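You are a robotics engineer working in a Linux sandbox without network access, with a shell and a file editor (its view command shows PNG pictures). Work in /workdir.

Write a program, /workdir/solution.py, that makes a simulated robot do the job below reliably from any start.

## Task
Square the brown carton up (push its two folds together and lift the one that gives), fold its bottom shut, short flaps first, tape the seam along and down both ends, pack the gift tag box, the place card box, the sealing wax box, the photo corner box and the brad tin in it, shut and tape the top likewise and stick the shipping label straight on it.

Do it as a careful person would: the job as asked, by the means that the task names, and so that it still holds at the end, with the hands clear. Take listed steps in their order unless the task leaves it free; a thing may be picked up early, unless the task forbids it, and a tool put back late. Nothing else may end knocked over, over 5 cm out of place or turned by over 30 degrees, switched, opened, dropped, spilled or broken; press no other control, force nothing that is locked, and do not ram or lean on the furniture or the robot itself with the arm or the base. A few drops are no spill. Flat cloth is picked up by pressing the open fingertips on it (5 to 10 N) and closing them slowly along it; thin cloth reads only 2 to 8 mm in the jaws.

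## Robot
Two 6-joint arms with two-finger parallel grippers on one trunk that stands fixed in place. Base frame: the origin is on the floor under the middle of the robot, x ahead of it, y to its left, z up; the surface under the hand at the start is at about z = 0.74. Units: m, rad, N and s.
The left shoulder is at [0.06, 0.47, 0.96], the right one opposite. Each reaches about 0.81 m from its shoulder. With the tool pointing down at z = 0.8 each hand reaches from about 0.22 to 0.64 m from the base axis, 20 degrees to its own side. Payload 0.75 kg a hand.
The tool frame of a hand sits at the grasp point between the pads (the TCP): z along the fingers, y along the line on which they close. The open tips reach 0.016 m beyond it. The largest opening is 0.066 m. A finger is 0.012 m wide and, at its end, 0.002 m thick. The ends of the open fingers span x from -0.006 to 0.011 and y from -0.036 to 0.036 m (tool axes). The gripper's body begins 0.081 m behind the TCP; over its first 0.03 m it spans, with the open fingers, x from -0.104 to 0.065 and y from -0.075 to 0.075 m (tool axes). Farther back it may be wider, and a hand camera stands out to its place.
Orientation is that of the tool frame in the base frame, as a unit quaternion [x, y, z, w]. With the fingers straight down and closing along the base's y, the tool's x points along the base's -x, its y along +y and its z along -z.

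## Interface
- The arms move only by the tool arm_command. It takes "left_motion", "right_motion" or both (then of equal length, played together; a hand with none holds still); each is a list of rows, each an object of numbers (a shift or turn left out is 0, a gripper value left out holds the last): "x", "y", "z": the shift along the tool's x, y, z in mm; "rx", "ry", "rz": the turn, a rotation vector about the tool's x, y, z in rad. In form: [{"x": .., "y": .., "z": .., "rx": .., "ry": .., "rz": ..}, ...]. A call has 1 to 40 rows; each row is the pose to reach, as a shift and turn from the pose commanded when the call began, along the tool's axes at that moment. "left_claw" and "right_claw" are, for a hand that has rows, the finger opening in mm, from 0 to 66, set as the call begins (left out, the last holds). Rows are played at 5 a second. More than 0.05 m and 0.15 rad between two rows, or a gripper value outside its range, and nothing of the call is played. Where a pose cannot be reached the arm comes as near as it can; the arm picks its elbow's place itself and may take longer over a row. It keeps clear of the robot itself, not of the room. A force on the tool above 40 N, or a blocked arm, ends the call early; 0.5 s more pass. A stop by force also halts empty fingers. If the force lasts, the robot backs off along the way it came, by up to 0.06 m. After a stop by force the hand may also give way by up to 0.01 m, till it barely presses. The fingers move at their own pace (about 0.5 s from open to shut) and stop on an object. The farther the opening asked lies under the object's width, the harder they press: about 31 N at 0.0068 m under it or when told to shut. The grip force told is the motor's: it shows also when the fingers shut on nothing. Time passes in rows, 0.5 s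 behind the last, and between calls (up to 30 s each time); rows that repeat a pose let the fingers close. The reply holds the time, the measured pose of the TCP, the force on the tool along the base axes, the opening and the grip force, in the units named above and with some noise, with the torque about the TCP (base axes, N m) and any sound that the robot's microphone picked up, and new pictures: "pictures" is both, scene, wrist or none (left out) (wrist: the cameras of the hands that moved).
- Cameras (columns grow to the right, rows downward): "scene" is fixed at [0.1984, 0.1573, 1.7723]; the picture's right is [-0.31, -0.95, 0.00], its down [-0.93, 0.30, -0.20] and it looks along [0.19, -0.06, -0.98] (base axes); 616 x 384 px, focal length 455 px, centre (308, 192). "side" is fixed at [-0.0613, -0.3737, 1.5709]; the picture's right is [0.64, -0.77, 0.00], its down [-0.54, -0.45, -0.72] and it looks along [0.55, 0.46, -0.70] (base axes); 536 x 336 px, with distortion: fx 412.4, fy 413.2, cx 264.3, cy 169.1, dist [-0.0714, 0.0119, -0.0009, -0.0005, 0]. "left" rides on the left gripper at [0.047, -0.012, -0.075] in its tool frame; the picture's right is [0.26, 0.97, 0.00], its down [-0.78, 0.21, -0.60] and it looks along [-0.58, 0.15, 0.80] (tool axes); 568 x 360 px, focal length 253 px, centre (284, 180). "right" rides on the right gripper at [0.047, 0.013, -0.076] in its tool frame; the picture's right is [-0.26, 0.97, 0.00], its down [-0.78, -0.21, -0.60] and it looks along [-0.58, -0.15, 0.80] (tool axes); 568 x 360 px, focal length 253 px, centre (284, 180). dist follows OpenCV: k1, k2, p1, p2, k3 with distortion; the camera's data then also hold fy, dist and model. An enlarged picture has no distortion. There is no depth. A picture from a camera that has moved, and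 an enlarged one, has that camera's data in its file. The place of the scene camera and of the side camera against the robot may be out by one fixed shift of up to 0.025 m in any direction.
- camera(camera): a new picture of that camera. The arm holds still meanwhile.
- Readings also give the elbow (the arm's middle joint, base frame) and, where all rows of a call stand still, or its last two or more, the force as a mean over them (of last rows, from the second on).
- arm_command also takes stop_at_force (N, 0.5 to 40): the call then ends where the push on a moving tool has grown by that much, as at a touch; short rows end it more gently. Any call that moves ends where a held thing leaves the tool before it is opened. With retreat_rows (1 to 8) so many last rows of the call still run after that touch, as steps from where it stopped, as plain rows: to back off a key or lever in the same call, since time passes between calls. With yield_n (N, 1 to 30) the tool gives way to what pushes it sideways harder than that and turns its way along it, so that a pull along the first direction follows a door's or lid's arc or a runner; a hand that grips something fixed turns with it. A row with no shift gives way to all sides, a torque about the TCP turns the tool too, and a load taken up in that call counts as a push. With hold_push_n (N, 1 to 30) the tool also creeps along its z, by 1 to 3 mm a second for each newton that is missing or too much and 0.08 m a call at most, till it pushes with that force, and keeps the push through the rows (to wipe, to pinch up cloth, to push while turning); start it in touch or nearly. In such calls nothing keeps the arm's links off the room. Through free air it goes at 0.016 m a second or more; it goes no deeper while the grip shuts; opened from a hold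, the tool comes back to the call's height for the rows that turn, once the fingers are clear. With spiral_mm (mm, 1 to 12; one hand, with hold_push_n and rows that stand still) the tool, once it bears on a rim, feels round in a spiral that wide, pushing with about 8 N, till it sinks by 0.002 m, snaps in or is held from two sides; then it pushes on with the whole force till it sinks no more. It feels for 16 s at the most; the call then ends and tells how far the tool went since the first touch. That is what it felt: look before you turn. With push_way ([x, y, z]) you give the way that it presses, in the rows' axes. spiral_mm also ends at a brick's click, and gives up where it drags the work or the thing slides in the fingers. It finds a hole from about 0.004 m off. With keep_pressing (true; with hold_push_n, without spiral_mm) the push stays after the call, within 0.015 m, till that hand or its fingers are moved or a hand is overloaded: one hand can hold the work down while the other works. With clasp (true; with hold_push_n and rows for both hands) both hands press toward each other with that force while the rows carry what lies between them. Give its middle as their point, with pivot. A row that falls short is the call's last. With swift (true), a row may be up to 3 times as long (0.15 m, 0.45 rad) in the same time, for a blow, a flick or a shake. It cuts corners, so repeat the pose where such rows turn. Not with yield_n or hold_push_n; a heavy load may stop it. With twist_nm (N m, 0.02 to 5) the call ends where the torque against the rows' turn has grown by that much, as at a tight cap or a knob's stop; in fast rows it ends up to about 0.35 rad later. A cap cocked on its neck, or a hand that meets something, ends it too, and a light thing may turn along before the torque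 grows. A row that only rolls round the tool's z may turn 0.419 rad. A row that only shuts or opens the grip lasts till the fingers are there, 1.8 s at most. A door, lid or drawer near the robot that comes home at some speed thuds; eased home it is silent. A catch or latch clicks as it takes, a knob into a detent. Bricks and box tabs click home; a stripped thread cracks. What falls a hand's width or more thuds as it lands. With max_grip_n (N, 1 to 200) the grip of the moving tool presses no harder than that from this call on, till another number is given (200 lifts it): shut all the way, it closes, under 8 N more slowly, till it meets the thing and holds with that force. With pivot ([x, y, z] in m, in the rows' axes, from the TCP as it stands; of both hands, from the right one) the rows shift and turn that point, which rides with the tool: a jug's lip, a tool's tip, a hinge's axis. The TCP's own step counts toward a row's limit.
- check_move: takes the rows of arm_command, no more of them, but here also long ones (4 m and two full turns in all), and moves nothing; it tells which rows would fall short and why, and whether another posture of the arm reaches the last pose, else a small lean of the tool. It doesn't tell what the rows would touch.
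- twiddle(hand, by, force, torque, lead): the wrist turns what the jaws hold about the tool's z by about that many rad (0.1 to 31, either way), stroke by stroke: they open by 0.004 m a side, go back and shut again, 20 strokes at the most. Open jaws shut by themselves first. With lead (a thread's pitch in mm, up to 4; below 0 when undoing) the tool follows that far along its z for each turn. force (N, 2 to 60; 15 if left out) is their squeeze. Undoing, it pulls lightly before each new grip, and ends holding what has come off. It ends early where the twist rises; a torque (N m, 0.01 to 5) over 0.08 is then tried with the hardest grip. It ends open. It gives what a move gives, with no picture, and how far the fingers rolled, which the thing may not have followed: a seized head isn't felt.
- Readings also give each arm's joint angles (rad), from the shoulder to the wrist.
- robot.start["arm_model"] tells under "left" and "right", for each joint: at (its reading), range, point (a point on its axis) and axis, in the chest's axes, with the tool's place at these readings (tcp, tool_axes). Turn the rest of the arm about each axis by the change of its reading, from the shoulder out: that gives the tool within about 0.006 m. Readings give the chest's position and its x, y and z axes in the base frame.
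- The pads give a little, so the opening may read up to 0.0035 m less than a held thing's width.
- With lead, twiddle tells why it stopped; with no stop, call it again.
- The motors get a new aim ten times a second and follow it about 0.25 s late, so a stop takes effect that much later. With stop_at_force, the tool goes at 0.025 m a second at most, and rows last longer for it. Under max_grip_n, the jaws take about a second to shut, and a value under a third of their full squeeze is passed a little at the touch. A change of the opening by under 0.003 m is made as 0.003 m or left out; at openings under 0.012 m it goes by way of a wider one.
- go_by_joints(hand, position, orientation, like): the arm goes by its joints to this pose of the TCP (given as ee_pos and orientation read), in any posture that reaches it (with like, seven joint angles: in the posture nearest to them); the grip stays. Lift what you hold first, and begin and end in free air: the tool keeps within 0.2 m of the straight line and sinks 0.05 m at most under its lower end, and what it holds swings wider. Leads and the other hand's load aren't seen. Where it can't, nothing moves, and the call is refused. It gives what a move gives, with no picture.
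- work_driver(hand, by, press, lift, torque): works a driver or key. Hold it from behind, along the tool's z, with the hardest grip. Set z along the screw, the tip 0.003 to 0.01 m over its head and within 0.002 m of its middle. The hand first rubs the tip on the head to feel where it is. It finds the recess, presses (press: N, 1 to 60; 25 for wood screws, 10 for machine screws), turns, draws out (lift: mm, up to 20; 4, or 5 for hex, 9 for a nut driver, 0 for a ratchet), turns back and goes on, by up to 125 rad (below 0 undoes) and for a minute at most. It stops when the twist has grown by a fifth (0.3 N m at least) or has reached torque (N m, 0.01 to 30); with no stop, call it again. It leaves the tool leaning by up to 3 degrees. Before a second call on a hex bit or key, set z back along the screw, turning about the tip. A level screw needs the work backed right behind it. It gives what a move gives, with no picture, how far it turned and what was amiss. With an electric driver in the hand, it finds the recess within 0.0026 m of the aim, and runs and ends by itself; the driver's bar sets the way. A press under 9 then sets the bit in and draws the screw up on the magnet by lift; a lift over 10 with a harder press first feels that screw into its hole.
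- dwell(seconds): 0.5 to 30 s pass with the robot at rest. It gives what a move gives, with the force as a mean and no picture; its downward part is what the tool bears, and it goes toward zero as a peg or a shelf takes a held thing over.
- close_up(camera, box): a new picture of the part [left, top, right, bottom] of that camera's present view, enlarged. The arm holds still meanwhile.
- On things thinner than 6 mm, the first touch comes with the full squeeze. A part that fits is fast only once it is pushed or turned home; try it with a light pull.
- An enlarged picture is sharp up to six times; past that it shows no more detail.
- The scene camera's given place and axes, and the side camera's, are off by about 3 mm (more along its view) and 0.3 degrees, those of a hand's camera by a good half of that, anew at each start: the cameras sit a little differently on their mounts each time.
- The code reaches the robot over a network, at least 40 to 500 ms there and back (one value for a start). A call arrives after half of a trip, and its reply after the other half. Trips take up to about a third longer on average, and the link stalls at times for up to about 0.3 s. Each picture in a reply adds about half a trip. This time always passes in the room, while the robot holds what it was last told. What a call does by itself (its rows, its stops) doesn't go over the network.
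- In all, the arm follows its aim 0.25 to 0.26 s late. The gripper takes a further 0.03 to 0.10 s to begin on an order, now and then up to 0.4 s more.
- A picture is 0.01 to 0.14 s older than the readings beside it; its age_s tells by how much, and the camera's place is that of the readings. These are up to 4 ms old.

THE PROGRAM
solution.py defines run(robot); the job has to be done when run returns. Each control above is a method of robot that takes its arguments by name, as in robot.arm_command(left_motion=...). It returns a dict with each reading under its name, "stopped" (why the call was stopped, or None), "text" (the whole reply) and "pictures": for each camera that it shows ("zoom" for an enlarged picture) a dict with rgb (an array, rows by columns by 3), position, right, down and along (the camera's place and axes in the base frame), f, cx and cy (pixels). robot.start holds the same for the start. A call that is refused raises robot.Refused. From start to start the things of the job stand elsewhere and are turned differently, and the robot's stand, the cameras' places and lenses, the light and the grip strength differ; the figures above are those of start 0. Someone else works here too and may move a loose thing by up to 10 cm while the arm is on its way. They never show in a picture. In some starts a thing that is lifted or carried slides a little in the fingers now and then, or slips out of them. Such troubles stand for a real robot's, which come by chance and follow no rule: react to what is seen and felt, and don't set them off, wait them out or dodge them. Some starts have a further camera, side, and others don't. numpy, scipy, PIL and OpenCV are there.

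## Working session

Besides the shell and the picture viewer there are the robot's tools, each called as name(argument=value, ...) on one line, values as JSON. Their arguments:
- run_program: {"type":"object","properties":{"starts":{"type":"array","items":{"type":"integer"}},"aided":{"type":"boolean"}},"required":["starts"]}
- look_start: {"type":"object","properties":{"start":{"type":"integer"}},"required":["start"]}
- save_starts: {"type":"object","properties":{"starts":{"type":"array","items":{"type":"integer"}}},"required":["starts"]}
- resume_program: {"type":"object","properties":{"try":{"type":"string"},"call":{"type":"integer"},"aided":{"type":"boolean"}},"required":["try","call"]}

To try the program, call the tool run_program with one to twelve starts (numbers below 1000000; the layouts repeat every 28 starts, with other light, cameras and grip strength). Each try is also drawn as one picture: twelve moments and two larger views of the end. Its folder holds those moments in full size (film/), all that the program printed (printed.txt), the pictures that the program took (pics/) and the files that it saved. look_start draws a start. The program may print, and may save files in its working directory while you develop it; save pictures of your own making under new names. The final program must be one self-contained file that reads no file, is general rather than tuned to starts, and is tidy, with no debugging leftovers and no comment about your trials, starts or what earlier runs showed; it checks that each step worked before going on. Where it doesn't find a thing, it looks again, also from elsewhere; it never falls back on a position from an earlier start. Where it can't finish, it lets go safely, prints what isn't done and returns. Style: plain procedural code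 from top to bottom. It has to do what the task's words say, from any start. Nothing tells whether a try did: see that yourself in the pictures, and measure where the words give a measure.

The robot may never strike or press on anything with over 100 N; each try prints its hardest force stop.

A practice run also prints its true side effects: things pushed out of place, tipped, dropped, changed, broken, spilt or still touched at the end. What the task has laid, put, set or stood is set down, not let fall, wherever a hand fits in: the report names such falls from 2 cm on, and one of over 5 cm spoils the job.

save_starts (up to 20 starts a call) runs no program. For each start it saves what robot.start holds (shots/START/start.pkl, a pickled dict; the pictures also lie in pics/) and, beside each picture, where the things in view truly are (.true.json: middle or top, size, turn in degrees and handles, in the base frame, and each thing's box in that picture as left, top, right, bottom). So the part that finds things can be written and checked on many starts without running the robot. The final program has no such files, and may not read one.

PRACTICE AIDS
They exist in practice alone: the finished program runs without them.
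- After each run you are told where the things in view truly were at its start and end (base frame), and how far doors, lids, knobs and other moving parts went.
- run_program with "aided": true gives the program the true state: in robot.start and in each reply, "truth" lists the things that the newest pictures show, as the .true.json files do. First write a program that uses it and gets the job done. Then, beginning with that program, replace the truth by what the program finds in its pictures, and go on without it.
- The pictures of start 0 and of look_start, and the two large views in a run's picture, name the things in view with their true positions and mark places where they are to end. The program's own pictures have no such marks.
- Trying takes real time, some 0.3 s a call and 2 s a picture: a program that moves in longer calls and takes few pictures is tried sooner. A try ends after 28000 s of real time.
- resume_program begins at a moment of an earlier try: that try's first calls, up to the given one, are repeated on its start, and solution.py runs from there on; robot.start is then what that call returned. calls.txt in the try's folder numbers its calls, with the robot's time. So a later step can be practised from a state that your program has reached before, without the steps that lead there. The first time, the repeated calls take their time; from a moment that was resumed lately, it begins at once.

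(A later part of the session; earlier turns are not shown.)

run_program(starts=[21,17])

```text
start 21: the program ran to its end; ended at 211 s after 113 calls; force stops 0; side effects: none; picture: runs/099_start21/film.png
truly, at the start (base frame, m): brown carton middle [0.433, 0.187, 0.742], turned -69.0 degrees; gift tag box middle [0.553, 0.482, 0.759], turned -90.0 degrees; brown carton inside top [0.394, 0.172, 0.818], turned -69.0 degrees; place card box middle [0.558, 0.392, 0.76], turned -84.0 degrees; sealing wax box middle [0.419, 0.474, 0.757], turned -84.0 degrees; photo corner box middle [0.449, 0.385, 0.758], turned -90.0 degrees; brad tin middle [0.369, 0.381, 0.756], turned -87.0 degrees; shipping label middle [0.509, -0.352, 0.815], turned -73.0 degrees; brown carton back bottom flap middle [0.407, 0.016, 0.751], turned to 0.0 degrees (shut 90.0, open 0.0); brown carton front bottom flap middle [0.352, 0.156, 0.742], turned to 0.0 degrees (shut 90.0, open 0.0); brown carton left bottom flap middle [0.343, 0.19, 0.748], turned to 0.0 degrees (shut 90.0, open 0.0); brown carton back wall middle [0.487, 0.048, 0.751], turned to 178.0 degrees (shut 90.0, open 0.0); order tray middle [0.471, 0.432, 0.745], turned -87.0 degrees; brown carton left wall middle [0.42, 0.22, 0.748], turned to 2.0 degrees (shut 90.0, open 0.0); brown carton back top flap middle [0.568, 0.079, 0.751], turned to 0.0 degrees (shut 90.0, open 0.0); blue tape gun middle [0.519, -0.157, 0.769], turned 3.0 degrees
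truly, at the end (base frame, m): brown carton middle [0.31, 0.101, 0.864], turned -87.0 degrees; gift tag box middle [0.553, 0.482, 0.759], turned -90.0 degrees; brown carton inside top [0.387, 0.105, 0.906], turned -87.0 degrees; place card box middle [0.558, 0.392, 0.76], turned -84.0 degrees; sealing wax box middle [0.419, 0.474, 0.757], turned -84.0 degrees; photo corner box middle [0.449, 0.385, 0.758], turned -90.0 degrees; brad tin middle [0.369, 0.381, 0.756], turned -87.0 degrees; shipping label middle [0.509, -0.352, 0.815], turned -73.0 degrees; order tray middle [0.471, 0.432, 0.745], turned -87.0 degrees
truly, parts that move: brown carton back bottom flap turns from 90 (shut) to 0 (open) degrees: 0 at the start, 0 to 0 on the way, 0 at the end; brown carton front bottom flap turns from 90 (shut) to 0 (open) degrees: 0 at the start, 0 to 0.8 on the way, 0.8 at the end; brown carton left bottom flap turns from 90 (shut) to 0 (open) degrees: 0 at the start, 0 to 0 on the way, -0 at the end; brown carton back wall turns from 90 (shut) to 0 (open) degrees: 178 at the start, 54.8 to 178 on the way, 93.5 at the end; brown carton left wall turns from 90 (shut) to 0 (open) degrees: 2 at the start, 2 to 125.2 on the way, 86.5 at the end; brown carton back top flap turns from 90 (shut) to 0 (open) degrees: 0 at the start, 0 to 0.2 on the way, 0.2 at the end; brown carton front top flap turns from 90 (shut) to 0 (open) degrees: 0 at the start, 0 to 0.8 on the way, 0.8 at the end; brown carton left top flap turns from 90 (shut) to 0 (open) degrees: 0 at the start, 0 to 0 on the way, -0 at the end
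DONE

start 17: the program ran to its end; ended at 188 s after 121 calls; force stops 0; side effects: none; picture: runs/099_start17/film.png
truly, at the start (base frame, m): gift tag box middle [0.566, 0.382, 0.759], turned -91.0 degrees; brown carton inside top [0.451, 0.074, 0.818], turned -121.0 degrees; place card box middle [0.569, 0.292, 0.76], turned -85.0 degrees; sealing wax box middle [0.431, 0.377, 0.757], turned -85.0 degrees; photo corner box middle [0.459, 0.288, 0.758], turned -91.0 degrees; brad tin middle [0.379, 0.285, 0.756], turned -88.0 degrees; shipping label middle [0.474, -0.436, 0.815], turned -90.0 degrees; brown carton back bottom flap middle [0.336, -0.032, 0.751], turned to 0.0 degrees (shut 90.0, open 0.0); brown carton back wall middle [0.41, -0.077, 0.751], turned to 178.0 degrees (shut 90.0, open 0.0); brown carton back top flap middle [0.484, -0.121, 0.751], turned to 0.0 degrees (shut 90.0, open 0.0); brown carton front bottom flap middle [0.413, 0.096, 0.742], turned to 0.0 degrees (shut 90.0, open 0.0); brown carton left bottom flap middle [0.434, 0.124, 0.748], turned to 0.0 degrees (shut 90.0, open 0.0); brown carton left wall middle [0.505, 0.082, 0.748], turned to 2.0 degrees (shut 90.0, open 0.0); brown carton front top flap middle [0.561, 0.007, 0.742], turned to 0.0 degrees (shut 90.0, open 0.0); blue tape gun middle [0.52, -0.252, 0.769], turned 15.0 degrees; order tray middle [0.482, 0.334, 0.745], turned -88.0 degrees
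truly, at the end (base frame, m): brown carton middle [0.317, 0.004, 0.864], turned -90.0 degrees; gift tag box middle [0.566, 0.382, 0.759], turned -91.0 degrees; brown carton inside top [0.393, 0.004, 0.906], turned -90.0 degrees; place card box middle [0.569, 0.292, 0.76], turned -85.0 degrees; sealing wax box middle [0.431, 0.377, 0.757], turned -85.0 degrees; photo corner box middle [0.459, 0.288, 0.758], turned -91.0 degrees; brad tin middle [0.379, 0.285, 0.756], turned -88.0 degrees; shipping label middle [0.474, -0.436, 0.815], turned -90.0 degrees; label feeder middle [0.5, -0.436, 0.777], turned -90.0 degrees
truly, parts that move: brown carton back bottom flap turns from 90 (shut) to 0 (open) degrees: 0 at the start, 0 to 0.1 on the way, 0.1 at the end; brown carton back wall turns from 90 (shut) to 0 (open) degrees: 178 at the start, 54.8 to 178 on the way, 90.6 at the end; brown carton back top flap turns from 90 (shut) to 0 (open) degrees: 0 at the start, 0 to 0.1 on the way, 0.1 at the end; brown carton front bottom flap turns from 90 (shut) to 0 (open) degrees: 0 at the start, 0 to 0.1 on the way, 0.1 at the end; brown carton left bottom flap turns from 90 (shut) to 0 (open) degrees: 0 at the start, 0 to 0 on the way, -0 at the end; brown carton left wall turns from 90 (shut) to 0 (open) degrees: 2 at the start, 2 to 125.2 on the way, 89.4 at the end; brown carton front top flap turns from 90 (shut) to 0 (open) degrees: 0 at the start, 0 to 0.1 on the way, 0.1 at the end; brown carton left top flap turns from 90 (shut) to 0 (open) degrees: 0 at the start, 0 to 0 on the way, -0 at the end
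DONE
```

```bash
cd /workdir && for r in runs/099*; do tail -n +9 $r/log.txt; done
```

```text
  54 MARK square_up call 45 real 34
  66 carton 21 flat [447 -16] 59.2 [90  0  0  0  0] m0.65 d [0 0] 
  73 carton 22 flat [400  19] 85.0 [90  0  0  0  0] m0.65 d [0 6] 
  76 carton 23 flat [400  18] 85.0 [90  0  0  0  0] m0.65 d [0 0] 
  82 carton 24 flat [400  16] 87.5 [90  0  0  0  0] m0.65 d [0 3] 
  85 carton 25 flat [400  15] 87.5 [90  0  0  0  0] m0.65 d [0 0] 
  91 carton 26 flat [400  15] 88.0 [90  0  0  0  0] m0.65 d [0 3] 
  96 carton 27 flat [400  15] 88.0 [90  0  0  0  0] m0.88 d [0 0] 
 124 carton 28 lying [390   7] 87.8 [ 90 -12  -4   0  -5] m0.85 d [-10 -18] 
 124 carton 28 lying [390  16] 87.8 [ 80 -12  -1   3  -4] m0.85 d [-10  -9] 
 124 carton 28 lying [390  17] 87.5 [ 80 -11   0   2  -6] m0.85 d [-10  -8] 
 124 carton 28 lying [325  19] -4.0 [ 8 -1 -1  8  0] m0.69 d [-75  -6] 
 131 carton 29 lying [390  17] 87.8 [ 80 -12  -1   3  -5] m0.85 d [0 0] 
 152 carton 30 lying [382  21] 87.5 [91 -7 -2  0 -2] m0.87 d [-8 -9] 
 152 carton 30 lying [383  33] 87.0 [82 -7  1  0 -4] m0.87 d [-8  3] 
 152 carton 30 lying [383  33] 87.5 [ 80 -12   0   0  -3] m0.86 d [-7  4] 
 152 carton 30 lying [383  33] 87.5 [ 80 -10   0   1  -3] m0.86 d [-7  4] 
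 152 MARK stand_on_top call 102 real 84
 163 carton 31 lying [383  21] 87.5 [91 -8 -2  0 -2] m0.87 d [0 0] 
 188 carton 32 inverted [392   2] 89.2 [90  2  0 -5  0] m0.66 d [ 2 -1] 
 188 MARK end call 121 real 101
 188 DONE
  80 carton 20 flat [462 116] 111.8 [90  0  0  0  0] m0.53 d [ 1 -1] 
  88 carton 21 flat [414 100] 100.8 [90  0  0  0  0] m0.49 d [14 -1] 
  93 carton 22 flat [414 102] 100.5 [90  0  0  0  0] m0.52 d [-1  2] 
 100 carton 23 flat [407 102] 95.2 [90  0  0  0  0] m0.50 d [7 1] 
 106 carton 24 flat [407 101] 95.2 [90  0  0  0  0] m0.89 d [ 0 -1] 
 138 carton 25 lying [400  94] 95.8 [90  0  1 -2  0] m0.90 d [ -6 -18] 
 138 carton 25 lying [399 104] 95.8 [82  0  5 -5  0] m0.90 d [-7 -8] 
 138 carton 25 lying [399 106] 95.2 [80  0  6 -3  0] m0.88 d [-7 -7] 
 138 carton 25 lying [389  88] 185.2 [10 -5  1  4  0] m0.71 d [-18 -24] 
 146 carton 26 lying [400 104] 95.8 [82  1  6 -4  0] m0.90 d [0 0] 
 168 carton 27 lying [409  35] 95.8 [90  1  0 -4  0] m0.94 d [ 11 -80] 
 168 carton 27 lying [408  38] 95.5 [87  1  2 -3  0] m0.94 d [ 10 -77] 
 168 carton 27 lying [408  38] 95.2 [87  1  3 -3 -1] m0.94 d [ 10 -76] 
 168 carton 27 lying [409  38] 95.2 [86  2  5 -5  1] m0.93 d [ 10 -76] 
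 168 carton 28 lying [409  35] 95.5 [90  3  0 -3  0] m0.94 d [0 0] 
 168 MARK stand_on_top call 94 real 88
 183 carton 29 lying [409  35] 95.8 [90  2  0 -5  0] m0.94 d [0 0] 
 210 carton 30 inverted [389 100] 92.8 [87  0  1  2  0] m0.89 d [-1 -1] 
 210 MARK end call 113 real 106
 210 DONE
```

```bash
cd /workdir && head -24 runs/099_start21/moves.txt; sed -n 1,12p runs/099_start17/moves.txt; awk '$1>146 && $1<170' runs/099_start21/moves.txt
```

```text
  79.8 48 l [436 182 815] err [ 1.3 -2.6  0.9] push [0. 0. 0.] F [-2.  2.  3.] w0.0
  79.8 48 r [488  52 817] err [1.3 2.8 1.4] push [0. 0. 0.] F [-0. -1.  3.] w0.0
  81.7 50 l [436 182 767] err [-0.6 -1.4  2.4] push [0. 0. 0.] F [ 3. -2.  4.] w0.0
  81.7 50 r [488  52 769] err [-2.1 -1.1 -1.2] push [0. 0. 0.] F [-4. -6.  3.] w0.0
  82.9 51 l [436 182 755] err [-3.6  3.1 -2.7] push [-0. -0. -6.] F [-6.  3. 23.] w0.0
  82.9 51 r [488  52 757] err [-1.7 -2.5  1. ] push [-0. -0. -6.] F [-14. -20.  22.] w0.0
  86.2 52 l [400 171 755] err [ 2.7  4.9 -1.6] push [-0. -0. -6.] F [11. -6.  4.] w0.0
  86.2 52 r [400  31 757] err [ 7.9 -4.1  1.5] push [-0. -0. -6.] F [11. 12.  6.] w0.0
  87.9 53 l [400 171 835] err [ 0.3 -0.3  0.1] push [0. 0. 0.] F [-0.  1. -7.] w0.0
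  87.9 53 r [400  31 837] err [-1.2  0.6  0.6] push [0. 0. 0.] F [ 0. -1. -7.] w0.0
  92.7 57 l [401 169 815] err [-0.5  0.9 -1.9] push [0. 0. 0.] F [-3.  1.  4.] w0.0
  92.7 57 r [427  31 815] err [-0.3 -0.6 -2.1] push [0. 0. 0.] F [-10. -11.   1.] w0.0
  94.5 59 l [401 169 767] err [0.3 1.2 2.3] push [0. 0. 0.] F [ 2. -2.  4.] w0.0
  94.5 59 r [427  31 767] err [-0.3  0.2  1.1] push [0. 0. 0.] F [2. 3. 4.] w0.0
  95.7 60 l [401 169 755] err [-2.8  6.  -2.4] push [-0. -0. -6.] F [-5.  3. 20.] w0.0
  95.7 60 r [427  31 755] err [-2.4 -3.3  1.1] push [-0. -0. -6.] F [-13. -16.  23.] w0.0
  98.1 61 l [400 171 755] err [-1.4  2.5 -2.3] push [-0. -0. -6.] F [ 1. -2.  8.] w0.0
  98.1 61 r [400  31 755] err [13.7 -7.7  1.3] push [-0. -0. -6.] F [16. 11.  5.] w0.0
  99.7 62 l [400 171 835] err [-0.8  0.8 -0.5] push [0. 0. 0.] F [-2.  2. -8.] w0.0
  99.7 62 r [400  31 835] err [-0.4  0.2  0.4] push [0. 0. 0.] F [ 0. -2. -6.] w0.0
 105.9 66 l [365 291 822] err [-0.1 -0.2  0.9] push [0. 0. 0.] F [ 7. -2. -6.] w0.0
 105.9 66 r [400 -91 829] err [-1.7 -0.8 -0.5] push [0. 0. 0.] F [ 7.  6. -6.] w0.0
 108.3 68 l [365 291 756] err [-0.9  1.  -0.7] push [0. 0. 0.] F [-1.  0.  4.] w0.0
 108.3 68 r [400 -91 763] err [-1.3  0.3 -1. ] push [0. 0. 0.] F [0. 0. 4.] w0.0
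  66.3 48 l [483  44 815] err [ 1.  -1.2 -0.3] push [0. 0. 0.] F [-6.  6.  2.] w0.0
  66.3 48 r [411 -76 815] err [0.9 1.9 0.5] push [0. 0. 0.] F [-6. -6.  2.] w0.0
  67.6 50 l [483  44 767] err [-1.   0.6 -1. ] push [0. 0. 0.] F [ 2. -2.  5.] w0.0
  67.6 50 r [411 -76 767] err [-1.9  1.  -0.3] push [0. 0. 0.] F [2. 3. 6.] w0.0
  68.5 51 l [483  44 755] err [-3.5  3.3 -2.4] push [-0. -0. -6.] F [-1.  3. 20.] w0.0
  68.5 51 r [411 -76 755] err [-3.1 -1.6  0.6] push [-0. -0. -6.] F [-3. -4. 26.] w0.0
  71.5 52 l [400  82 755] err [ 3.3  6.1 -1.8] push [-0. -0. -6.] F [11. -6.  4.] w0.0
  71.5 52 r [400 -58 755] err [-6.2  2.8  0.2] push [-0. -0. -6.] F [-13.  -8.  19.] w0.0
  72.9 53 l [400  82 835] err [-0.5 -1.5 -1.8] push [0. 0. 0.] F [-0. -0. -6.] w0.0
  72.9 53 r [400 -58 835] err [2.8 0.7 1.2] push [0. 0. 0.] F [-1. -0. -7.] w0.0
  76.1 57 l [407  88 815] err [ 0.3  1.2 -1.5] push [0. 0. 0.] F [ 0. -1.  5.] w0.0
  76.1 57 r [394 -51 815] err [ 0.8  0.1 -0.7] push [0. 0. 0.] F [1. 1. 4.] w0.0
 146.1 83 l [366 246 823] err [-2.  -1.4 -1.3] push [0. 0. 0.] F [0. 0. 3.] w0.0
 146.1 83 r [394 -31 965] err [1.1 2.2 0.9] push [0. 0. 0.] F [-3. -4.  1.] w0.0
 148.8 85 l [366 246 757] err [-3.4 -1.1 -1. ] push [0. 0. 0.] F [-1.  1.  4.] w0.0
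 148.8 85 r [394 -31 899] err [-0.9  0.3  0.6] push [0. 0. 0.] F [2. 2. 5.] w0.0
 150.3 86 l [366 246 743] err [-0.3 -2.3  3. ] push [0. 0. 0.] F [-6.  1.  5.] w0.0
 150.3 86 r [394 -31 885] err [-0.2  1.   3.9] push [0. 0. 0.] F [3. 2. 5.] w0.0
 151.4 87 l [366 246 743] err [-2.  -1.4 -1.1] push [0. 0. 0.] F [-6.  3.  5.] w0.0
 151.4 87 r [394 -31 885] err [-1.   0.3 -0.6] push [0. 0. 0.] F [3. 2. 4.] w0.0
 153.6 88 l [361 217 746] err [ 8.1 10.2 -1.3] push [0. 0. 0.] F [-6. 12.  3.] w0.0
 153.6 88 r [381  18 889] err [ 17.5 -16.1  -3.5] push [0. 0. 0.] F [ -7. -21.   0.] w0.0
 156.8 89 l [347 357 926] err [-1.2  0.9  0.3] push [0. 0. 0.] F [ 0. -1. -7.] w0.0
 163.7 90 r [386 -14 938] err [-1.5 -1.4 -3.4] push [0. 0. 0.] F [ 7.  8. -2.] w0.0
```

```bash
cd /workdir; ls; wc -l src/*.py dev/*.py; cat mk; cat src/p1_core.py
```

```text
__pycache__
dev
mk
pics
runs
sh
shots
solution.py
src
start0
tmp
   195 src/p1_core.py
   324 src/p2_motion.py
   275 src/p3_camera.py
   278 src/p4_seeing.py
   202 src/p5_carton.py
    16 src/p9_run.py
    79 dev/dbg.py
    27 dev/e1.py
    27 dev/e2.py
    48 dev/grid.py
   274 dev/lib.py
    93 dev/lib0.py
    12 dev/mont.py
    38 dev/off.py
    77 dev/steps.py
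    24 dev/vis.py
  1989 total
#!/bin/bash
# ./mk final | ./mk [try stage] [until]   (dev build)
cd /workdir
if [ "$1" = final ]; then cat src/p*.py > solution.py
else cat src/p*.py dev/dbg.py > solution.py; [ -f tmp/extra.py ] && cat tmp/extra.py >> solution.py; echo "RESUME = ('$1', '$2'); UNTIL = '$3'" >> solution.py
 [ -n "$2" ] && grep "MARK $2 " runs/$1/log.txt; fi
python3 -m py_compile solution.py && python3 -m pyflakes solution.py 2>/dev/null | grep -v "imported but unused\|redefinition" | head; true
"""Square a carton up, tape its bottom, pack it, tape its top and label it, with two arms."""
import cv2
import numpy as np
from scipy import ndimage
from scipy.optimize import least_squares
from scipy.spatial.transform import Rotation


class Failed(Exception):
    """A step could not be done as planned."""


# ------------------------------------------------------------------ geometry

X, Y, Z = np.eye(3)
DEG = np.pi / 180
TABLE = 0.74


def unit(v):
    return np.asarray(v, float) / np.linalg.norm(v)


def rot(axis, angle):
    """The turn about a unit axis."""
    x, y, z = axis
    K = np.array([[0, -z, y], [z, 0, -x], [-y, x, 0]])
    return np.eye(3) + np.sin(angle) * K + (1 - np.cos(angle)) * K @ K


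def turn_by(v):
    return Rotation.from_rotvec(v).as_matrix()


def turn_of(R):
    return Rotation.from_matrix(R).as_rotvec()


def frame(z, x):
    """Axes with this z, and with x as near as can be to the given one."""
    z = unit(z)
    x = unit(x - z * (z @ x))
    return np.c_[x, np.cross(z, x), z]


def pose(p, R=np.eye(3)):
    T = np.eye(4)
    T[:3, :3], T[:3, 3] = R, p
    return T


def inverse(T):
    return pose(-T[:3, :3].T @ T[:3, 3], T[:3, :3].T)


def apply(T, points):
    return np.asarray(points, float) @ T[:3, :3].T + T[:3, 3]


def shifted(T, d):
    return pose(T[:3, 3] + d, T[:3, :3])


def between(A, B, t):
    return pose(A[:3, 3] + t * (B[:3, 3] - A[:3, 3]), A[:3, :3] @ turn_by(t * turn_of(A[:3, :3].T @ B[:3, :3])))


def gap(A, B):
    """Distance and angle between two poses."""
    return np.linalg.norm(B[:3, 3] - A[:3, 3]), np.arccos(np.clip((np.sum(A[:3, :3] * B[:3, :3]) - 1) / 2, -1, 1))


def heading(degrees):
    return np.array([np.cos(degrees * DEG), np.sin(degrees * DEG), 0])


def bearing(v):
    return np.arctan2(v[1], v[0]) / DEG


def wrap(value, period):
    return (value + period / 2) % period - period / 2


def placed(spot, z=0.0):
    """The frame of a thing that stands at spot = (x, y, turn in degrees)."""
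    return pose([spot[0], spot[1], z], rot(Z, spot[2] * DEG))


def tool(azimuth, tilt, roll=0):
    """Tool axes: the fingers lean by tilt from straight down toward azimuth; with no roll they close level."""
    return rot(Z, azimuth * DEG) @ rot(Y, np.pi - tilt * DEG) @ rot(Z, roll * DEG)


def tip(p, R):
    """The tool pose that puts the fingertips at p."""
    return pose(p - 0.016 * R[:, 2], R)


def touch(p, R):
    """The tool pose that puts the shut fingertips over p, with their lowest corner at its height."""
    return tip(p - (corners((-0.004, 0.008), (-0.002, 0.002), (0,)) @ R[2]).min() * Z, R)


def corners(x, y, z):
    return np.array([[a, b, c] for a in x for b in y for c in z], float)


def shell(x, y, z, step=0.02):
    """Points all over the faces of a box."""
    grid = corners(*[np.linspace(a, b, int(np.ceil((b - a) / step)) + 1) for a, b in (x, y, z)])
    return grid[np.isin(grid[:, 0], x) | np.isin(grid[:, 1], y) | np.isin(grid[:, 2], z)]


# ------------------------------------------------------------------ kinematics

SIDE = {'left': 1, 'right': -1}
SHOULDER = {hand: np.array([0.06, 0.47 * side, 0.96]) for hand, side in SIDE.items()}
UPPER, FORE, HAND, UPRIGHT = 0.3058, 0.3, 0.1998, 1.3748
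LIMITS = np.array([[-3.054, 3.054], [-1.815, 1.221], [0.035, 3.106], [-3.054, 3.054], [-1.832, 2.199], [-3.054, 3.054]])
FLANGE = rot(Y, np.pi / 2)
MOUNT = {hand: np.eye(4) for hand in SIDE}      # how each arm truly stands against its drawing


def links(hand, q):
    """A point on each joint's axis, the axes, and the tool's pose, as the robot itself reckons them."""
    m, shoulder = -SIDE[hand], SHOULDER[hand]
    A = rot(Z, m * q[0])
    elbow = shoulder + A @ rot(Y, q[1] - UPRIGHT)[:, 0] * UPPER
    B = A @ rot(Y, q[1] + q[2] - np.pi / 2)
    wrist = elbow + B[:, 0] * FORE
    C = B @ rot(X, m * q[3]) @ rot(Y, q[4])
    R = C @ rot(X, m * q[5]) @ FLANGE
    points = np.array([shoulder, shoulder, elbow, wrist, wrist, wrist])
    axes = np.array([m * Z, A[:, 1], A[:, 1], m * B[:, 0], C[:, 1], m * C[:, 0]])
    return points, axes, pose(wrist + R[:, 2] * HAND, R)


def nominal(hand, q):
    return links(hand, q)[2]


def forward(hand, q):
    return MOUNT[hand] @ nominal(hand, q)


def wrist_of(T):
    return T[:3, 3] - T[:3, 2] * HAND


def postures(hand, T):
    """Both sets of joint angles that give this pose; none where it is out of reach."""
    m, T = -SIDE[hand], inverse(MOUNT[hand]) @ T
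    d = wrist_of(T) - SHOULDER[hand]
    r = np.linalg.norm(d)
    if not 0.05 < r < UPPER + FORE - 0.001:
        return []
    yaw, rise = np.arctan2(d[1], d[0]), np.arcsin(d[2] / r)
    lift = UPRIGHT - rise - np.arccos((UPPER ** 2 + r * r - FORE ** 2) / (2 * UPPER * r))
    bend = np.pi / 2 - rise + np.arccos((FORE ** 2 + r * r - UPPER ** 2) / (2 * FORE * r)) - lift
    M = (rot(Z, yaw) @ rot(Y, lift + bend - np.pi / 2)).T @ T[:3, :3] @ FLANGE.T
    pitch = np.arccos(np.clip(M[0, 0], -1, 1))
    return [np.array([m * yaw, lift, bend, m * np.arctan2(s * M[1, 0], -s * M[2, 0]), s * pitch,
                      m * np.arctan2(s * M[0, 1], s * M[0, 2])]) for s in (1, -1)]


def nearest(hand, T, near):
    """The joint angles for this pose that follow on from near."""
    found = postures(hand, T)
    if not found:
        raise Failed(f'the {hand} hand cannot reach {np.round(T[:3, 3], 2)}')
    for q in found:
        q[[3, 5]] = near[[3, 5]] + wrap(q - near, 2 * np.pi)[[3, 5]]
    return min(found, key=lambda q: np.abs(q - near).sum())


def slack(q):
    """How far the joints are from their ends."""
    return min((q - LIMITS[:, 0]).min(), (LIMITS[:, 1] - q).min())


def hand_points(hand, opening):
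    """Points on the outside of a hand, in its tool frame: rail, two cameras, motor, wrist and fingers."""
    y = -0.012 * SIDE[hand]
    parts = [shell((-0.022, 0.022), (-0.075, 0.075), (-0.1, -0.072), 0.03),
             shell((0.036, 0.062), (y - 0.018, y + 0.018), (-0.09, -0.066), 0.04),
             shell((-0.098, -0.065), (-0.022, 0.022), (-0.135, -0.098), 0.04),
             shell((-0.122, -0.098), (-0.022, 0.022), (-0.135, -0.115), 0.05),
             shell((-0.07, 0.036), (-0.03, 0.03), (-0.15, -0.113), 0.04),
             shell((-0.035, 0.035), (-0.035, 0.035), (-0.235, -0.15), 0.04)]
    for z in (0.0, -0.015, -0.03, -0.046, -0.06):
        t = min(1, (0.016 - z) / 0.062)
        outer = opening / 2 + 0.002 + 0.023 * t
        parts.append(corners((-0.004 - 0.023 * t, 0.008 + 0.019 * t), (-outer, outer), (z,)))
    return np.vstack(parts)
```

```bash
cd /workdir; cat src/p2_motion.py
```

```text
# ------------------------------------------------------------------ the arms

STATE = {}      # the robot, its newest readings and the scene camera
ARM = {}        # for each hand: calibration, aim, command and what it bears
BLOCKS = {}     # for each thing, the boxes that the hands keep clear of

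HOME = np.array([-0.85, -0.3, 2.0, 0.0, 1.25, 0.0])
STIFFNESS = np.array([110, 106, 150, 30, 60, 20.])
# A joint's lag in degrees: constant, per N m of weight, friction, and friction per N m.
LAG = np.array([[0.05, 0, 0.15, 0], [0.2, 0.1, 0.5, 0.068], [0.15, 0.025, 0.4, 0.016],
                [0, 0.2, 0.2, 0], [0, 0.2, 0.22, 0], [0, 0, 0.25, 0]])
LAG_SPREAD = np.array([[0.1, 0, 0.05, 0], [0.2, 0.06, 0.1, 0.015], [0.2, 0.04, 0.1, 0.01],
                       [0.15, 0.2, 0.08, 0], [0.15, 0.2, 0.08, 0], [0.2, 0, 0.1, 0]])
FINGERTIP = np.array([0, 0, 0.016])
NO_FORCE = (FINGERTIP, np.zeros(3))


def call(control, **arguments):
    reply = getattr(STATE['robot'], control)(**arguments)
    STATE['readings'].update(reply)
    return reply


def joints(hand):
    return np.delete(STATE['readings'][hand + '_joint angles'], 2)


def width(hand):
    return STATE['readings'][hand + '_width']


def actual(hand):
    """Where the tool truly is: the joint readings, put right by the calibration."""
    return forward(hand, joints(hand) + ARM[hand]['offset'])


def aim(hand):
    return forward(hand, ARM[hand]['q'])


def begin(robot):
    STATE.update(robot=robot, readings=dict(robot.start))
    for hand in SIDE:
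        q = joints(hand)
        ARM[hand] = dict(offset=np.zeros(6), q=q, way=np.zeros(6), bias=np.zeros(6), lag=LAG.copy(), seen=[],
                         command=nominal(hand, q), load=NO_FORCE, push=NO_FORCE, held=np.zeros((0, 3)), opening=0.066)
    BLOCKS['table'] = [((0.9, 0, 0), 0.8, 2.0, TABLE)]
    BLOCKS['trunk'] = [((-0.2, 0, 0), 0.37, 0.62, 0.833)] + [((*s[:2], 0), 0.075, 0.075, 1.0) for s in SHOULDER.values()]


def clearance(points, skip=()):
    """The least distance of the points from the known things. A box is (spot, half length, half width, top)."""
    least = 1.0
    for name, boxes in BLOCKS.items():
        for spot, a, b, top in [] if name in skip else boxes:
            p = (points - [spot[0], spot[1], top]) @ rot(Z, spot[2] * DEG)
            d = np.c_[np.abs(p[:, 0]) - a, np.abs(p[:, 1]) - b, p[:, 2]]
            least = min(least, (np.linalg.norm(np.maximum(d, 0), axis=1) + np.minimum(d.max(1), 0)).min())
    return least


def room(hand, poses, opening=None, skip=()):
    """The least clearance of a hand, with what it holds, over these poses."""
    points = np.vstack([hand_points(hand, ARM[hand]['opening'] if opening is None else opening), ARM[hand]['held']])
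    return clearance(np.vstack([apply(T, points) for T in poses]), skip)


def torques(hand, q):
    """The joint torques from the arm's own weight, and those from what the hand bears and pushes."""
    points, axes, T = links(hand, q)

    def of(p, force):
        return np.einsum('ij,ij->i', np.cross(p - points, force), axes)

    own = (of(points[0] + 0.7 * (points[2] - points[0]), -7.8 * Z) * [1, 1, 0, 0, 0, 0]
           + of((points[2] + points[3]) / 2, -10.9 * Z) * [1, 1, 1, 0, 0, 0] + of(apply(T, [-0.013, 0, -0.115]), -11 * Z))
    return own, sum(of(apply(T, p), -force) for p, force in (ARM[hand]['load'], ARM[hand]['push']))


def lag_terms(hand):
    arm = ARM[hand]
    own, outer = torques(hand, arm['q'])
    return np.c_[np.ones(6), own, -arm['way'], -arm['way'] * np.abs(own + outer)], outer / STIFFNESS


def command_for(hand, q):
    """Take q as the new aim and give the joint angles to ask for, allowing for sag, friction and pushing."""
    arm = ARM[hand]
    arm['way'] = np.clip(arm['way'] + (q - arm['q']) / (0.25 * DEG), -1, 1)
    arm['q'] = q
    terms, give = lag_terms(hand)
    return q - arm['offset'] - (terms * arm['lag']).sum(1) * DEG - give + arm['bias']


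def learn_lag(hand, before, asked):
    """Refit the lag of the joints that have just made a free move."""
    arm = ARM[hand]
    if arm['push'][1].any():
        return
    q = joints(hand)
    terms, give = lag_terms(hand)
    error = (q - asked - give) / DEG
    usable = (np.abs(q - before) > 0.7 * DEG) & (np.abs(arm['way']) > 0.99) & (np.abs(error - (terms * arm['lag']).sum(1)) < 1.5)
    usable[[3, 5]] &= abs(q[4]) > 0.3
    arm['seen'] = arm['seen'][-99:] + [(terms * usable[:, None], error * usable)]
    weight = 4 * 0.97 ** np.arange(len(arm['seen']))[::-1]
    for j in range(6):
        A = np.array([t[j] for t, _ in arm['seen']])
        left = (np.array([e[j] for _, e in arm['seen']]) - A @ LAG[j]) * weight
        A = A * LAG_SPREAD[j] * weight[:, None]
        arm['lag'][j] = LAG[j] + LAG_SPREAD[j] * np.linalg.solve(A.T @ A + np.eye(4), A.T @ left)


def push(hand, force, at=FINGERTIP):
    """From the next move on, the hand presses with this force at this point of the tool."""
    ARM[hand]['push'] = (np.asarray(at, float), np.asarray(force, float))


def hop(hand, q):
    """Go to these joint angles in one move by the joints."""
    arm = ARM[hand]
    kept, before = dict(arm), joints(hand)
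    arm['bias'] = np.zeros(6)
    asked = np.clip(command_for(hand, q), LIMITS[:, 0] + 0.01, LIMITS[:, 1] - 0.01)
    T = nominal(hand, asked)
    try:
        reply = call('go_by_joints', hand=hand, position=T[:3, 3].tolist(), like=np.insert(asked, 2, 0).tolist(),
                     orientation=Rotation.from_matrix(T[:3, :3]).as_quat().tolist())
    except STATE['robot'].Refused:
        arm.update(kept)
        if np.abs(q - arm['q']).max() < 0.3:
            raise Failed(f'the {hand} arm found no way') from None
        hop(hand, (arm['q'] + q) / 2)
        return hop(hand, q)
    arm['command'] = T
    if reply['stopped']:
        halted(hand)
        if 'held thing' not in reply['stopped']:
            raise Failed(reply['stopped'])
        return hop(hand, q)
    learn_lag(hand, before, asked)


def halted(hand):
    """After a stop, the aim is where the arm has come to."""
    q = joints(hand)
    ARM[hand].update(q=q + ARM[hand]['offset'], way=np.zeros(6), command=nominal(hand, q))


def travel(hand, goal, skip=()):
    """Go to these joint angles through free air, raising the arm on the way as far as it needs."""
    start = ARM[hand]['q']
    ways = []
    for lift in (0, 0.15, 0.3, 0.5, 0.7):
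        up = np.array([0, lift, 0, 0, 0, 0])
        stops = [start, start - up, goal - up, goal] if lift else [start, goal]
        path = np.vstack([np.linspace(a, b, int(np.abs(b - a).max() / 0.08) + 2) for a, b in zip(stops, stops[1:])])
        free = room(hand, [forward(hand, q) for q in path], skip=skip)
        ways.append((free - 0.01 * lift, stops))
        if free > min(0.04, room(hand, [aim(hand), forward(hand, goal)], skip=skip) - 0.004):
            break
    stops = max(ways, key=lambda way: way[0])[1]
    for a, b in zip(stops, stops[1:]):
        for q in np.linspace(a, b, int(np.abs(b - a).max() / 1.8) + 2)[1:]:
            hop(hand, q)


def play(paths, hold=0, **options):
    """Follow joint paths of equal length by rows, with one hand or both."""
    paths = {hand: list(path) + [path[-1]] * hold for hand, path in paths.items()}
    before = {hand: joints(hand) for hand in paths}
    rows = {hand: [ARM[hand]['command']] for hand in paths}
    count = len(next(iter(paths.values())))
    for i in range(count):
        asked = {hand: command_for(hand, path[i]) for hand, path in paths.items()}
        ends = {hand: nominal(hand, q) for hand, q in asked.items()}
        n = 1 + int(max(np.max(np.divide(gap(rows[hand][-1], T), (0.048, 0.145))) for hand, T in ends.items()))
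        for hand, T in ends.items():
            rows[hand] += [between(rows[hand][-1], T, (k + 1) / n) for k in range(n)]
    for first in range(1, len(next(iter(rows.values()))), 40):
        motions = {}
        for hand in paths:
            steps = [inverse(ARM[hand]['command']) @ T for T in rows[hand][first:first + 40]]
            motions[hand + '_motion'] = [dict(zip(('x', 'y', 'z', 'rx', 'ry', 'rz'),
                                                  np.r_[1000 * D[:3, 3], turn_of(D[:3, :3])].tolist())) for D in steps]
        reply = call('arm_command', **motions, **options)
        for hand in paths:
            ARM[hand]['command'] = rows[hand][first:first + 40][-1]
        STATE['sounds'] = STATE.get('sounds', '') + ' '.join(s for s in reply['text'].split('\n') if s.startswith('heard'))
        if reply['stopped'] or 'short by' in reply['text']:
            return carry_on(paths, reply['stopped'], options)
    for hand in paths:
        learn_lag(hand, before[hand], asked[hand])


def carry_on(paths, stopped, options):
    """After a call has ended early: give up if a hand met something, else take up the paths again."""
    for hand in paths:
        halted(hand)
    if stopped and 'held thing' not in stopped:
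        for hand in paths:
            push(hand, np.zeros(3))
            hop(hand, ARM[hand]['q'])
        raise Failed(stopped)
    apart = sum(np.array([np.add(*gap(aim(hand), forward(hand, q))) for q in path]) for hand, path in paths.items())
    nearest_row = min(int(np.argmin(apart)) + 1, len(apart) - 1)
    for hand, path in paths.items():
        hop(hand, path[nearest_row])
    if nearest_row + 1 < len(apart):
        play({hand: path[nearest_row + 1:] for hand, path in paths.items()}, **options)


def trace(starts, ways, step=0.03, turn=0.1):
    """Joint paths, in time with each other, along straight lines through the poses of each hand."""
    count = max(len(way) for way in ways.values())
    ways = {hand: [forward(hand, starts[hand])] + list(way) + [way[-1]] * (count - len(way)) for hand, way in ways.items()}
    paths = {hand: [starts[hand]] for hand in ways}
    for i in range(count):
        n = 1 + int(max(np.max(np.divide(gap(way[i], way[i + 1]), (step, turn))) for way in ways.values()) - 1e-3)
        for hand, way in ways.items():
            for k in range(n):
                paths[hand].append(nearest(hand, between(way[i], way[i + 1], (k + 1) / n), paths[hand][-1]))
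    return {hand: np.array(path[1:]) for hand, path in paths.items()}


def go(step=0.03, turn=0.1, hold=0, **ways):
    """Move the named hands along straight lines to a pose, or through a list of poses."""
    ways = {hand: [way] if isinstance(way, np.ndarray) else way for hand, way in ways.items()}
    paths = trace({hand: ARM[hand]['q'] for hand in ways}, ways, step, turn)
    for hand, path in paths.items():
        if min(slack(q - ARM[hand]['offset']) for q in path) < 0:
            raise Failed(f'a joint of the {hand} arm would come to its end')
    play(paths, hold)


def together(stations):
    """Turn a list of {hand: pose} into {hand: list of poses}."""
    return {hand: [station[hand] for station in stations] for hand in stations[0]}


def ease(hand, way):
    """The best posture to begin this way in, and how well the arm gets through it: below 0, it doesn't."""
    best = (-1.0, None)
    for start in postures(hand, way[0]):
        try:
            path = trace({hand: start}, {hand: way}, 0.06, 0.25)[hand]
        except Failed:
            break
        reach = max(np.linalg.norm(wrist_of(T) - SHOULDER[hand]) for T in way)
        score = min(min(slack(q - ARM[hand]['offset']) for q in path) - 0.04, np.abs(path[:, 4]).min() - 0.15,
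                    6 * (0.598 - reach), 0.25) - 0.003 * np.abs(start - ARM[hand]['q']).max()
        best = max(best, (score, start), key=lambda option: option[0])
    return best


def spare(hand, way, opening=None, skip=()):
    """How much a hand has to spare on this way, in its joints and in room: below 0, it doesn't get through."""
    return min(ease(hand, way)[0], 8 * room(hand, way, opening, skip))


def choose(hand, ways, opening=None, skip=(), enough=0.08):
    """The first of these ways that the hand has enough to spare on, else the best of them."""
    rated = []
    for way in ways:
        rated.append((spare(hand, way, opening, skip), way))
        if rated[-1][0] >= enough:
            break
    return max(rated, key=lambda option: option[0])[1]


def approach(hand, way, opening=None, skip=()):
    """Travel to the first of these poses, in a posture from which the others can be reached."""
    start = ease(hand, way)[1]
    if start is None:
        raise Failed(f'the {hand} hand cannot reach {np.round(way[0][:3, 3], 2)}')
    travel(hand, start, skip)
    if opening is not None:
        jaws(**{hand: opening})


def settle(*hands):
    """Take out what is left between aim and actual place."""
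    for _ in range(3):
        off = [hand for hand in hands if gap(actual(hand), aim(hand))[0] > 0.0015]
        if not off:
            return
        for hand in off:
            arm = ARM[hand]
            error = arm['q'] - joints(hand) - arm['offset']
            error = np.clip(error, -DEG, DEG) * (np.abs(error) > 0.1 * DEG)
            arm['bias'] = arm['bias'] + error
            arm['way'] = np.where(error != 0, np.sign(error), arm['way'])
        play({hand: [ARM[hand]['q']] for hand in off})


def let_down(step, **goals):
    """Come down to these poses; the last few millimetres by the shoulders alone, which stop the most exactly."""
    levers = {hand: np.linalg.norm((T[:3, 3] - SHOULDER[hand])[:2]) for hand, T in goals.items()}
    for hand, lever in levers.items():
        ARM[hand]['bias'] = ARM[hand]['bias'] - np.eye(6)[1] * 0.003 / lever
    go(step, **goals)
    for _ in range(3):
        over = {hand: (apply(actual(hand), FINGERTIP) - apply(T, FINGERTIP))[2] for hand, T in goals.items()}
        high = [hand for hand in goals if over[hand] > 0.0006]
        if not high:
            return
        for hand in high:
            ARM[hand]['bias'] = ARM[hand]['bias'] + np.eye(6)[1] * min(over[hand], 0.005) / levers[hand]
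        play({hand: [ARM[hand]['q']] for hand in high})


def jaws(**openings):
    """Set the named hands' openings, in m."""
    for hand, opening in openings.items():
        ARM[hand]['opening'] = opening
    play({hand: [ARM[hand]['q']] for hand in openings}, 2, **{hand + '_claw': 1000 * w for hand, w in openings.items()})


def park(*hands):
    for hand in hands or SIDE:
        if np.abs(ARM[hand]['q'] - HOME).max() > 0.01:
            travel(hand, HOME)
```

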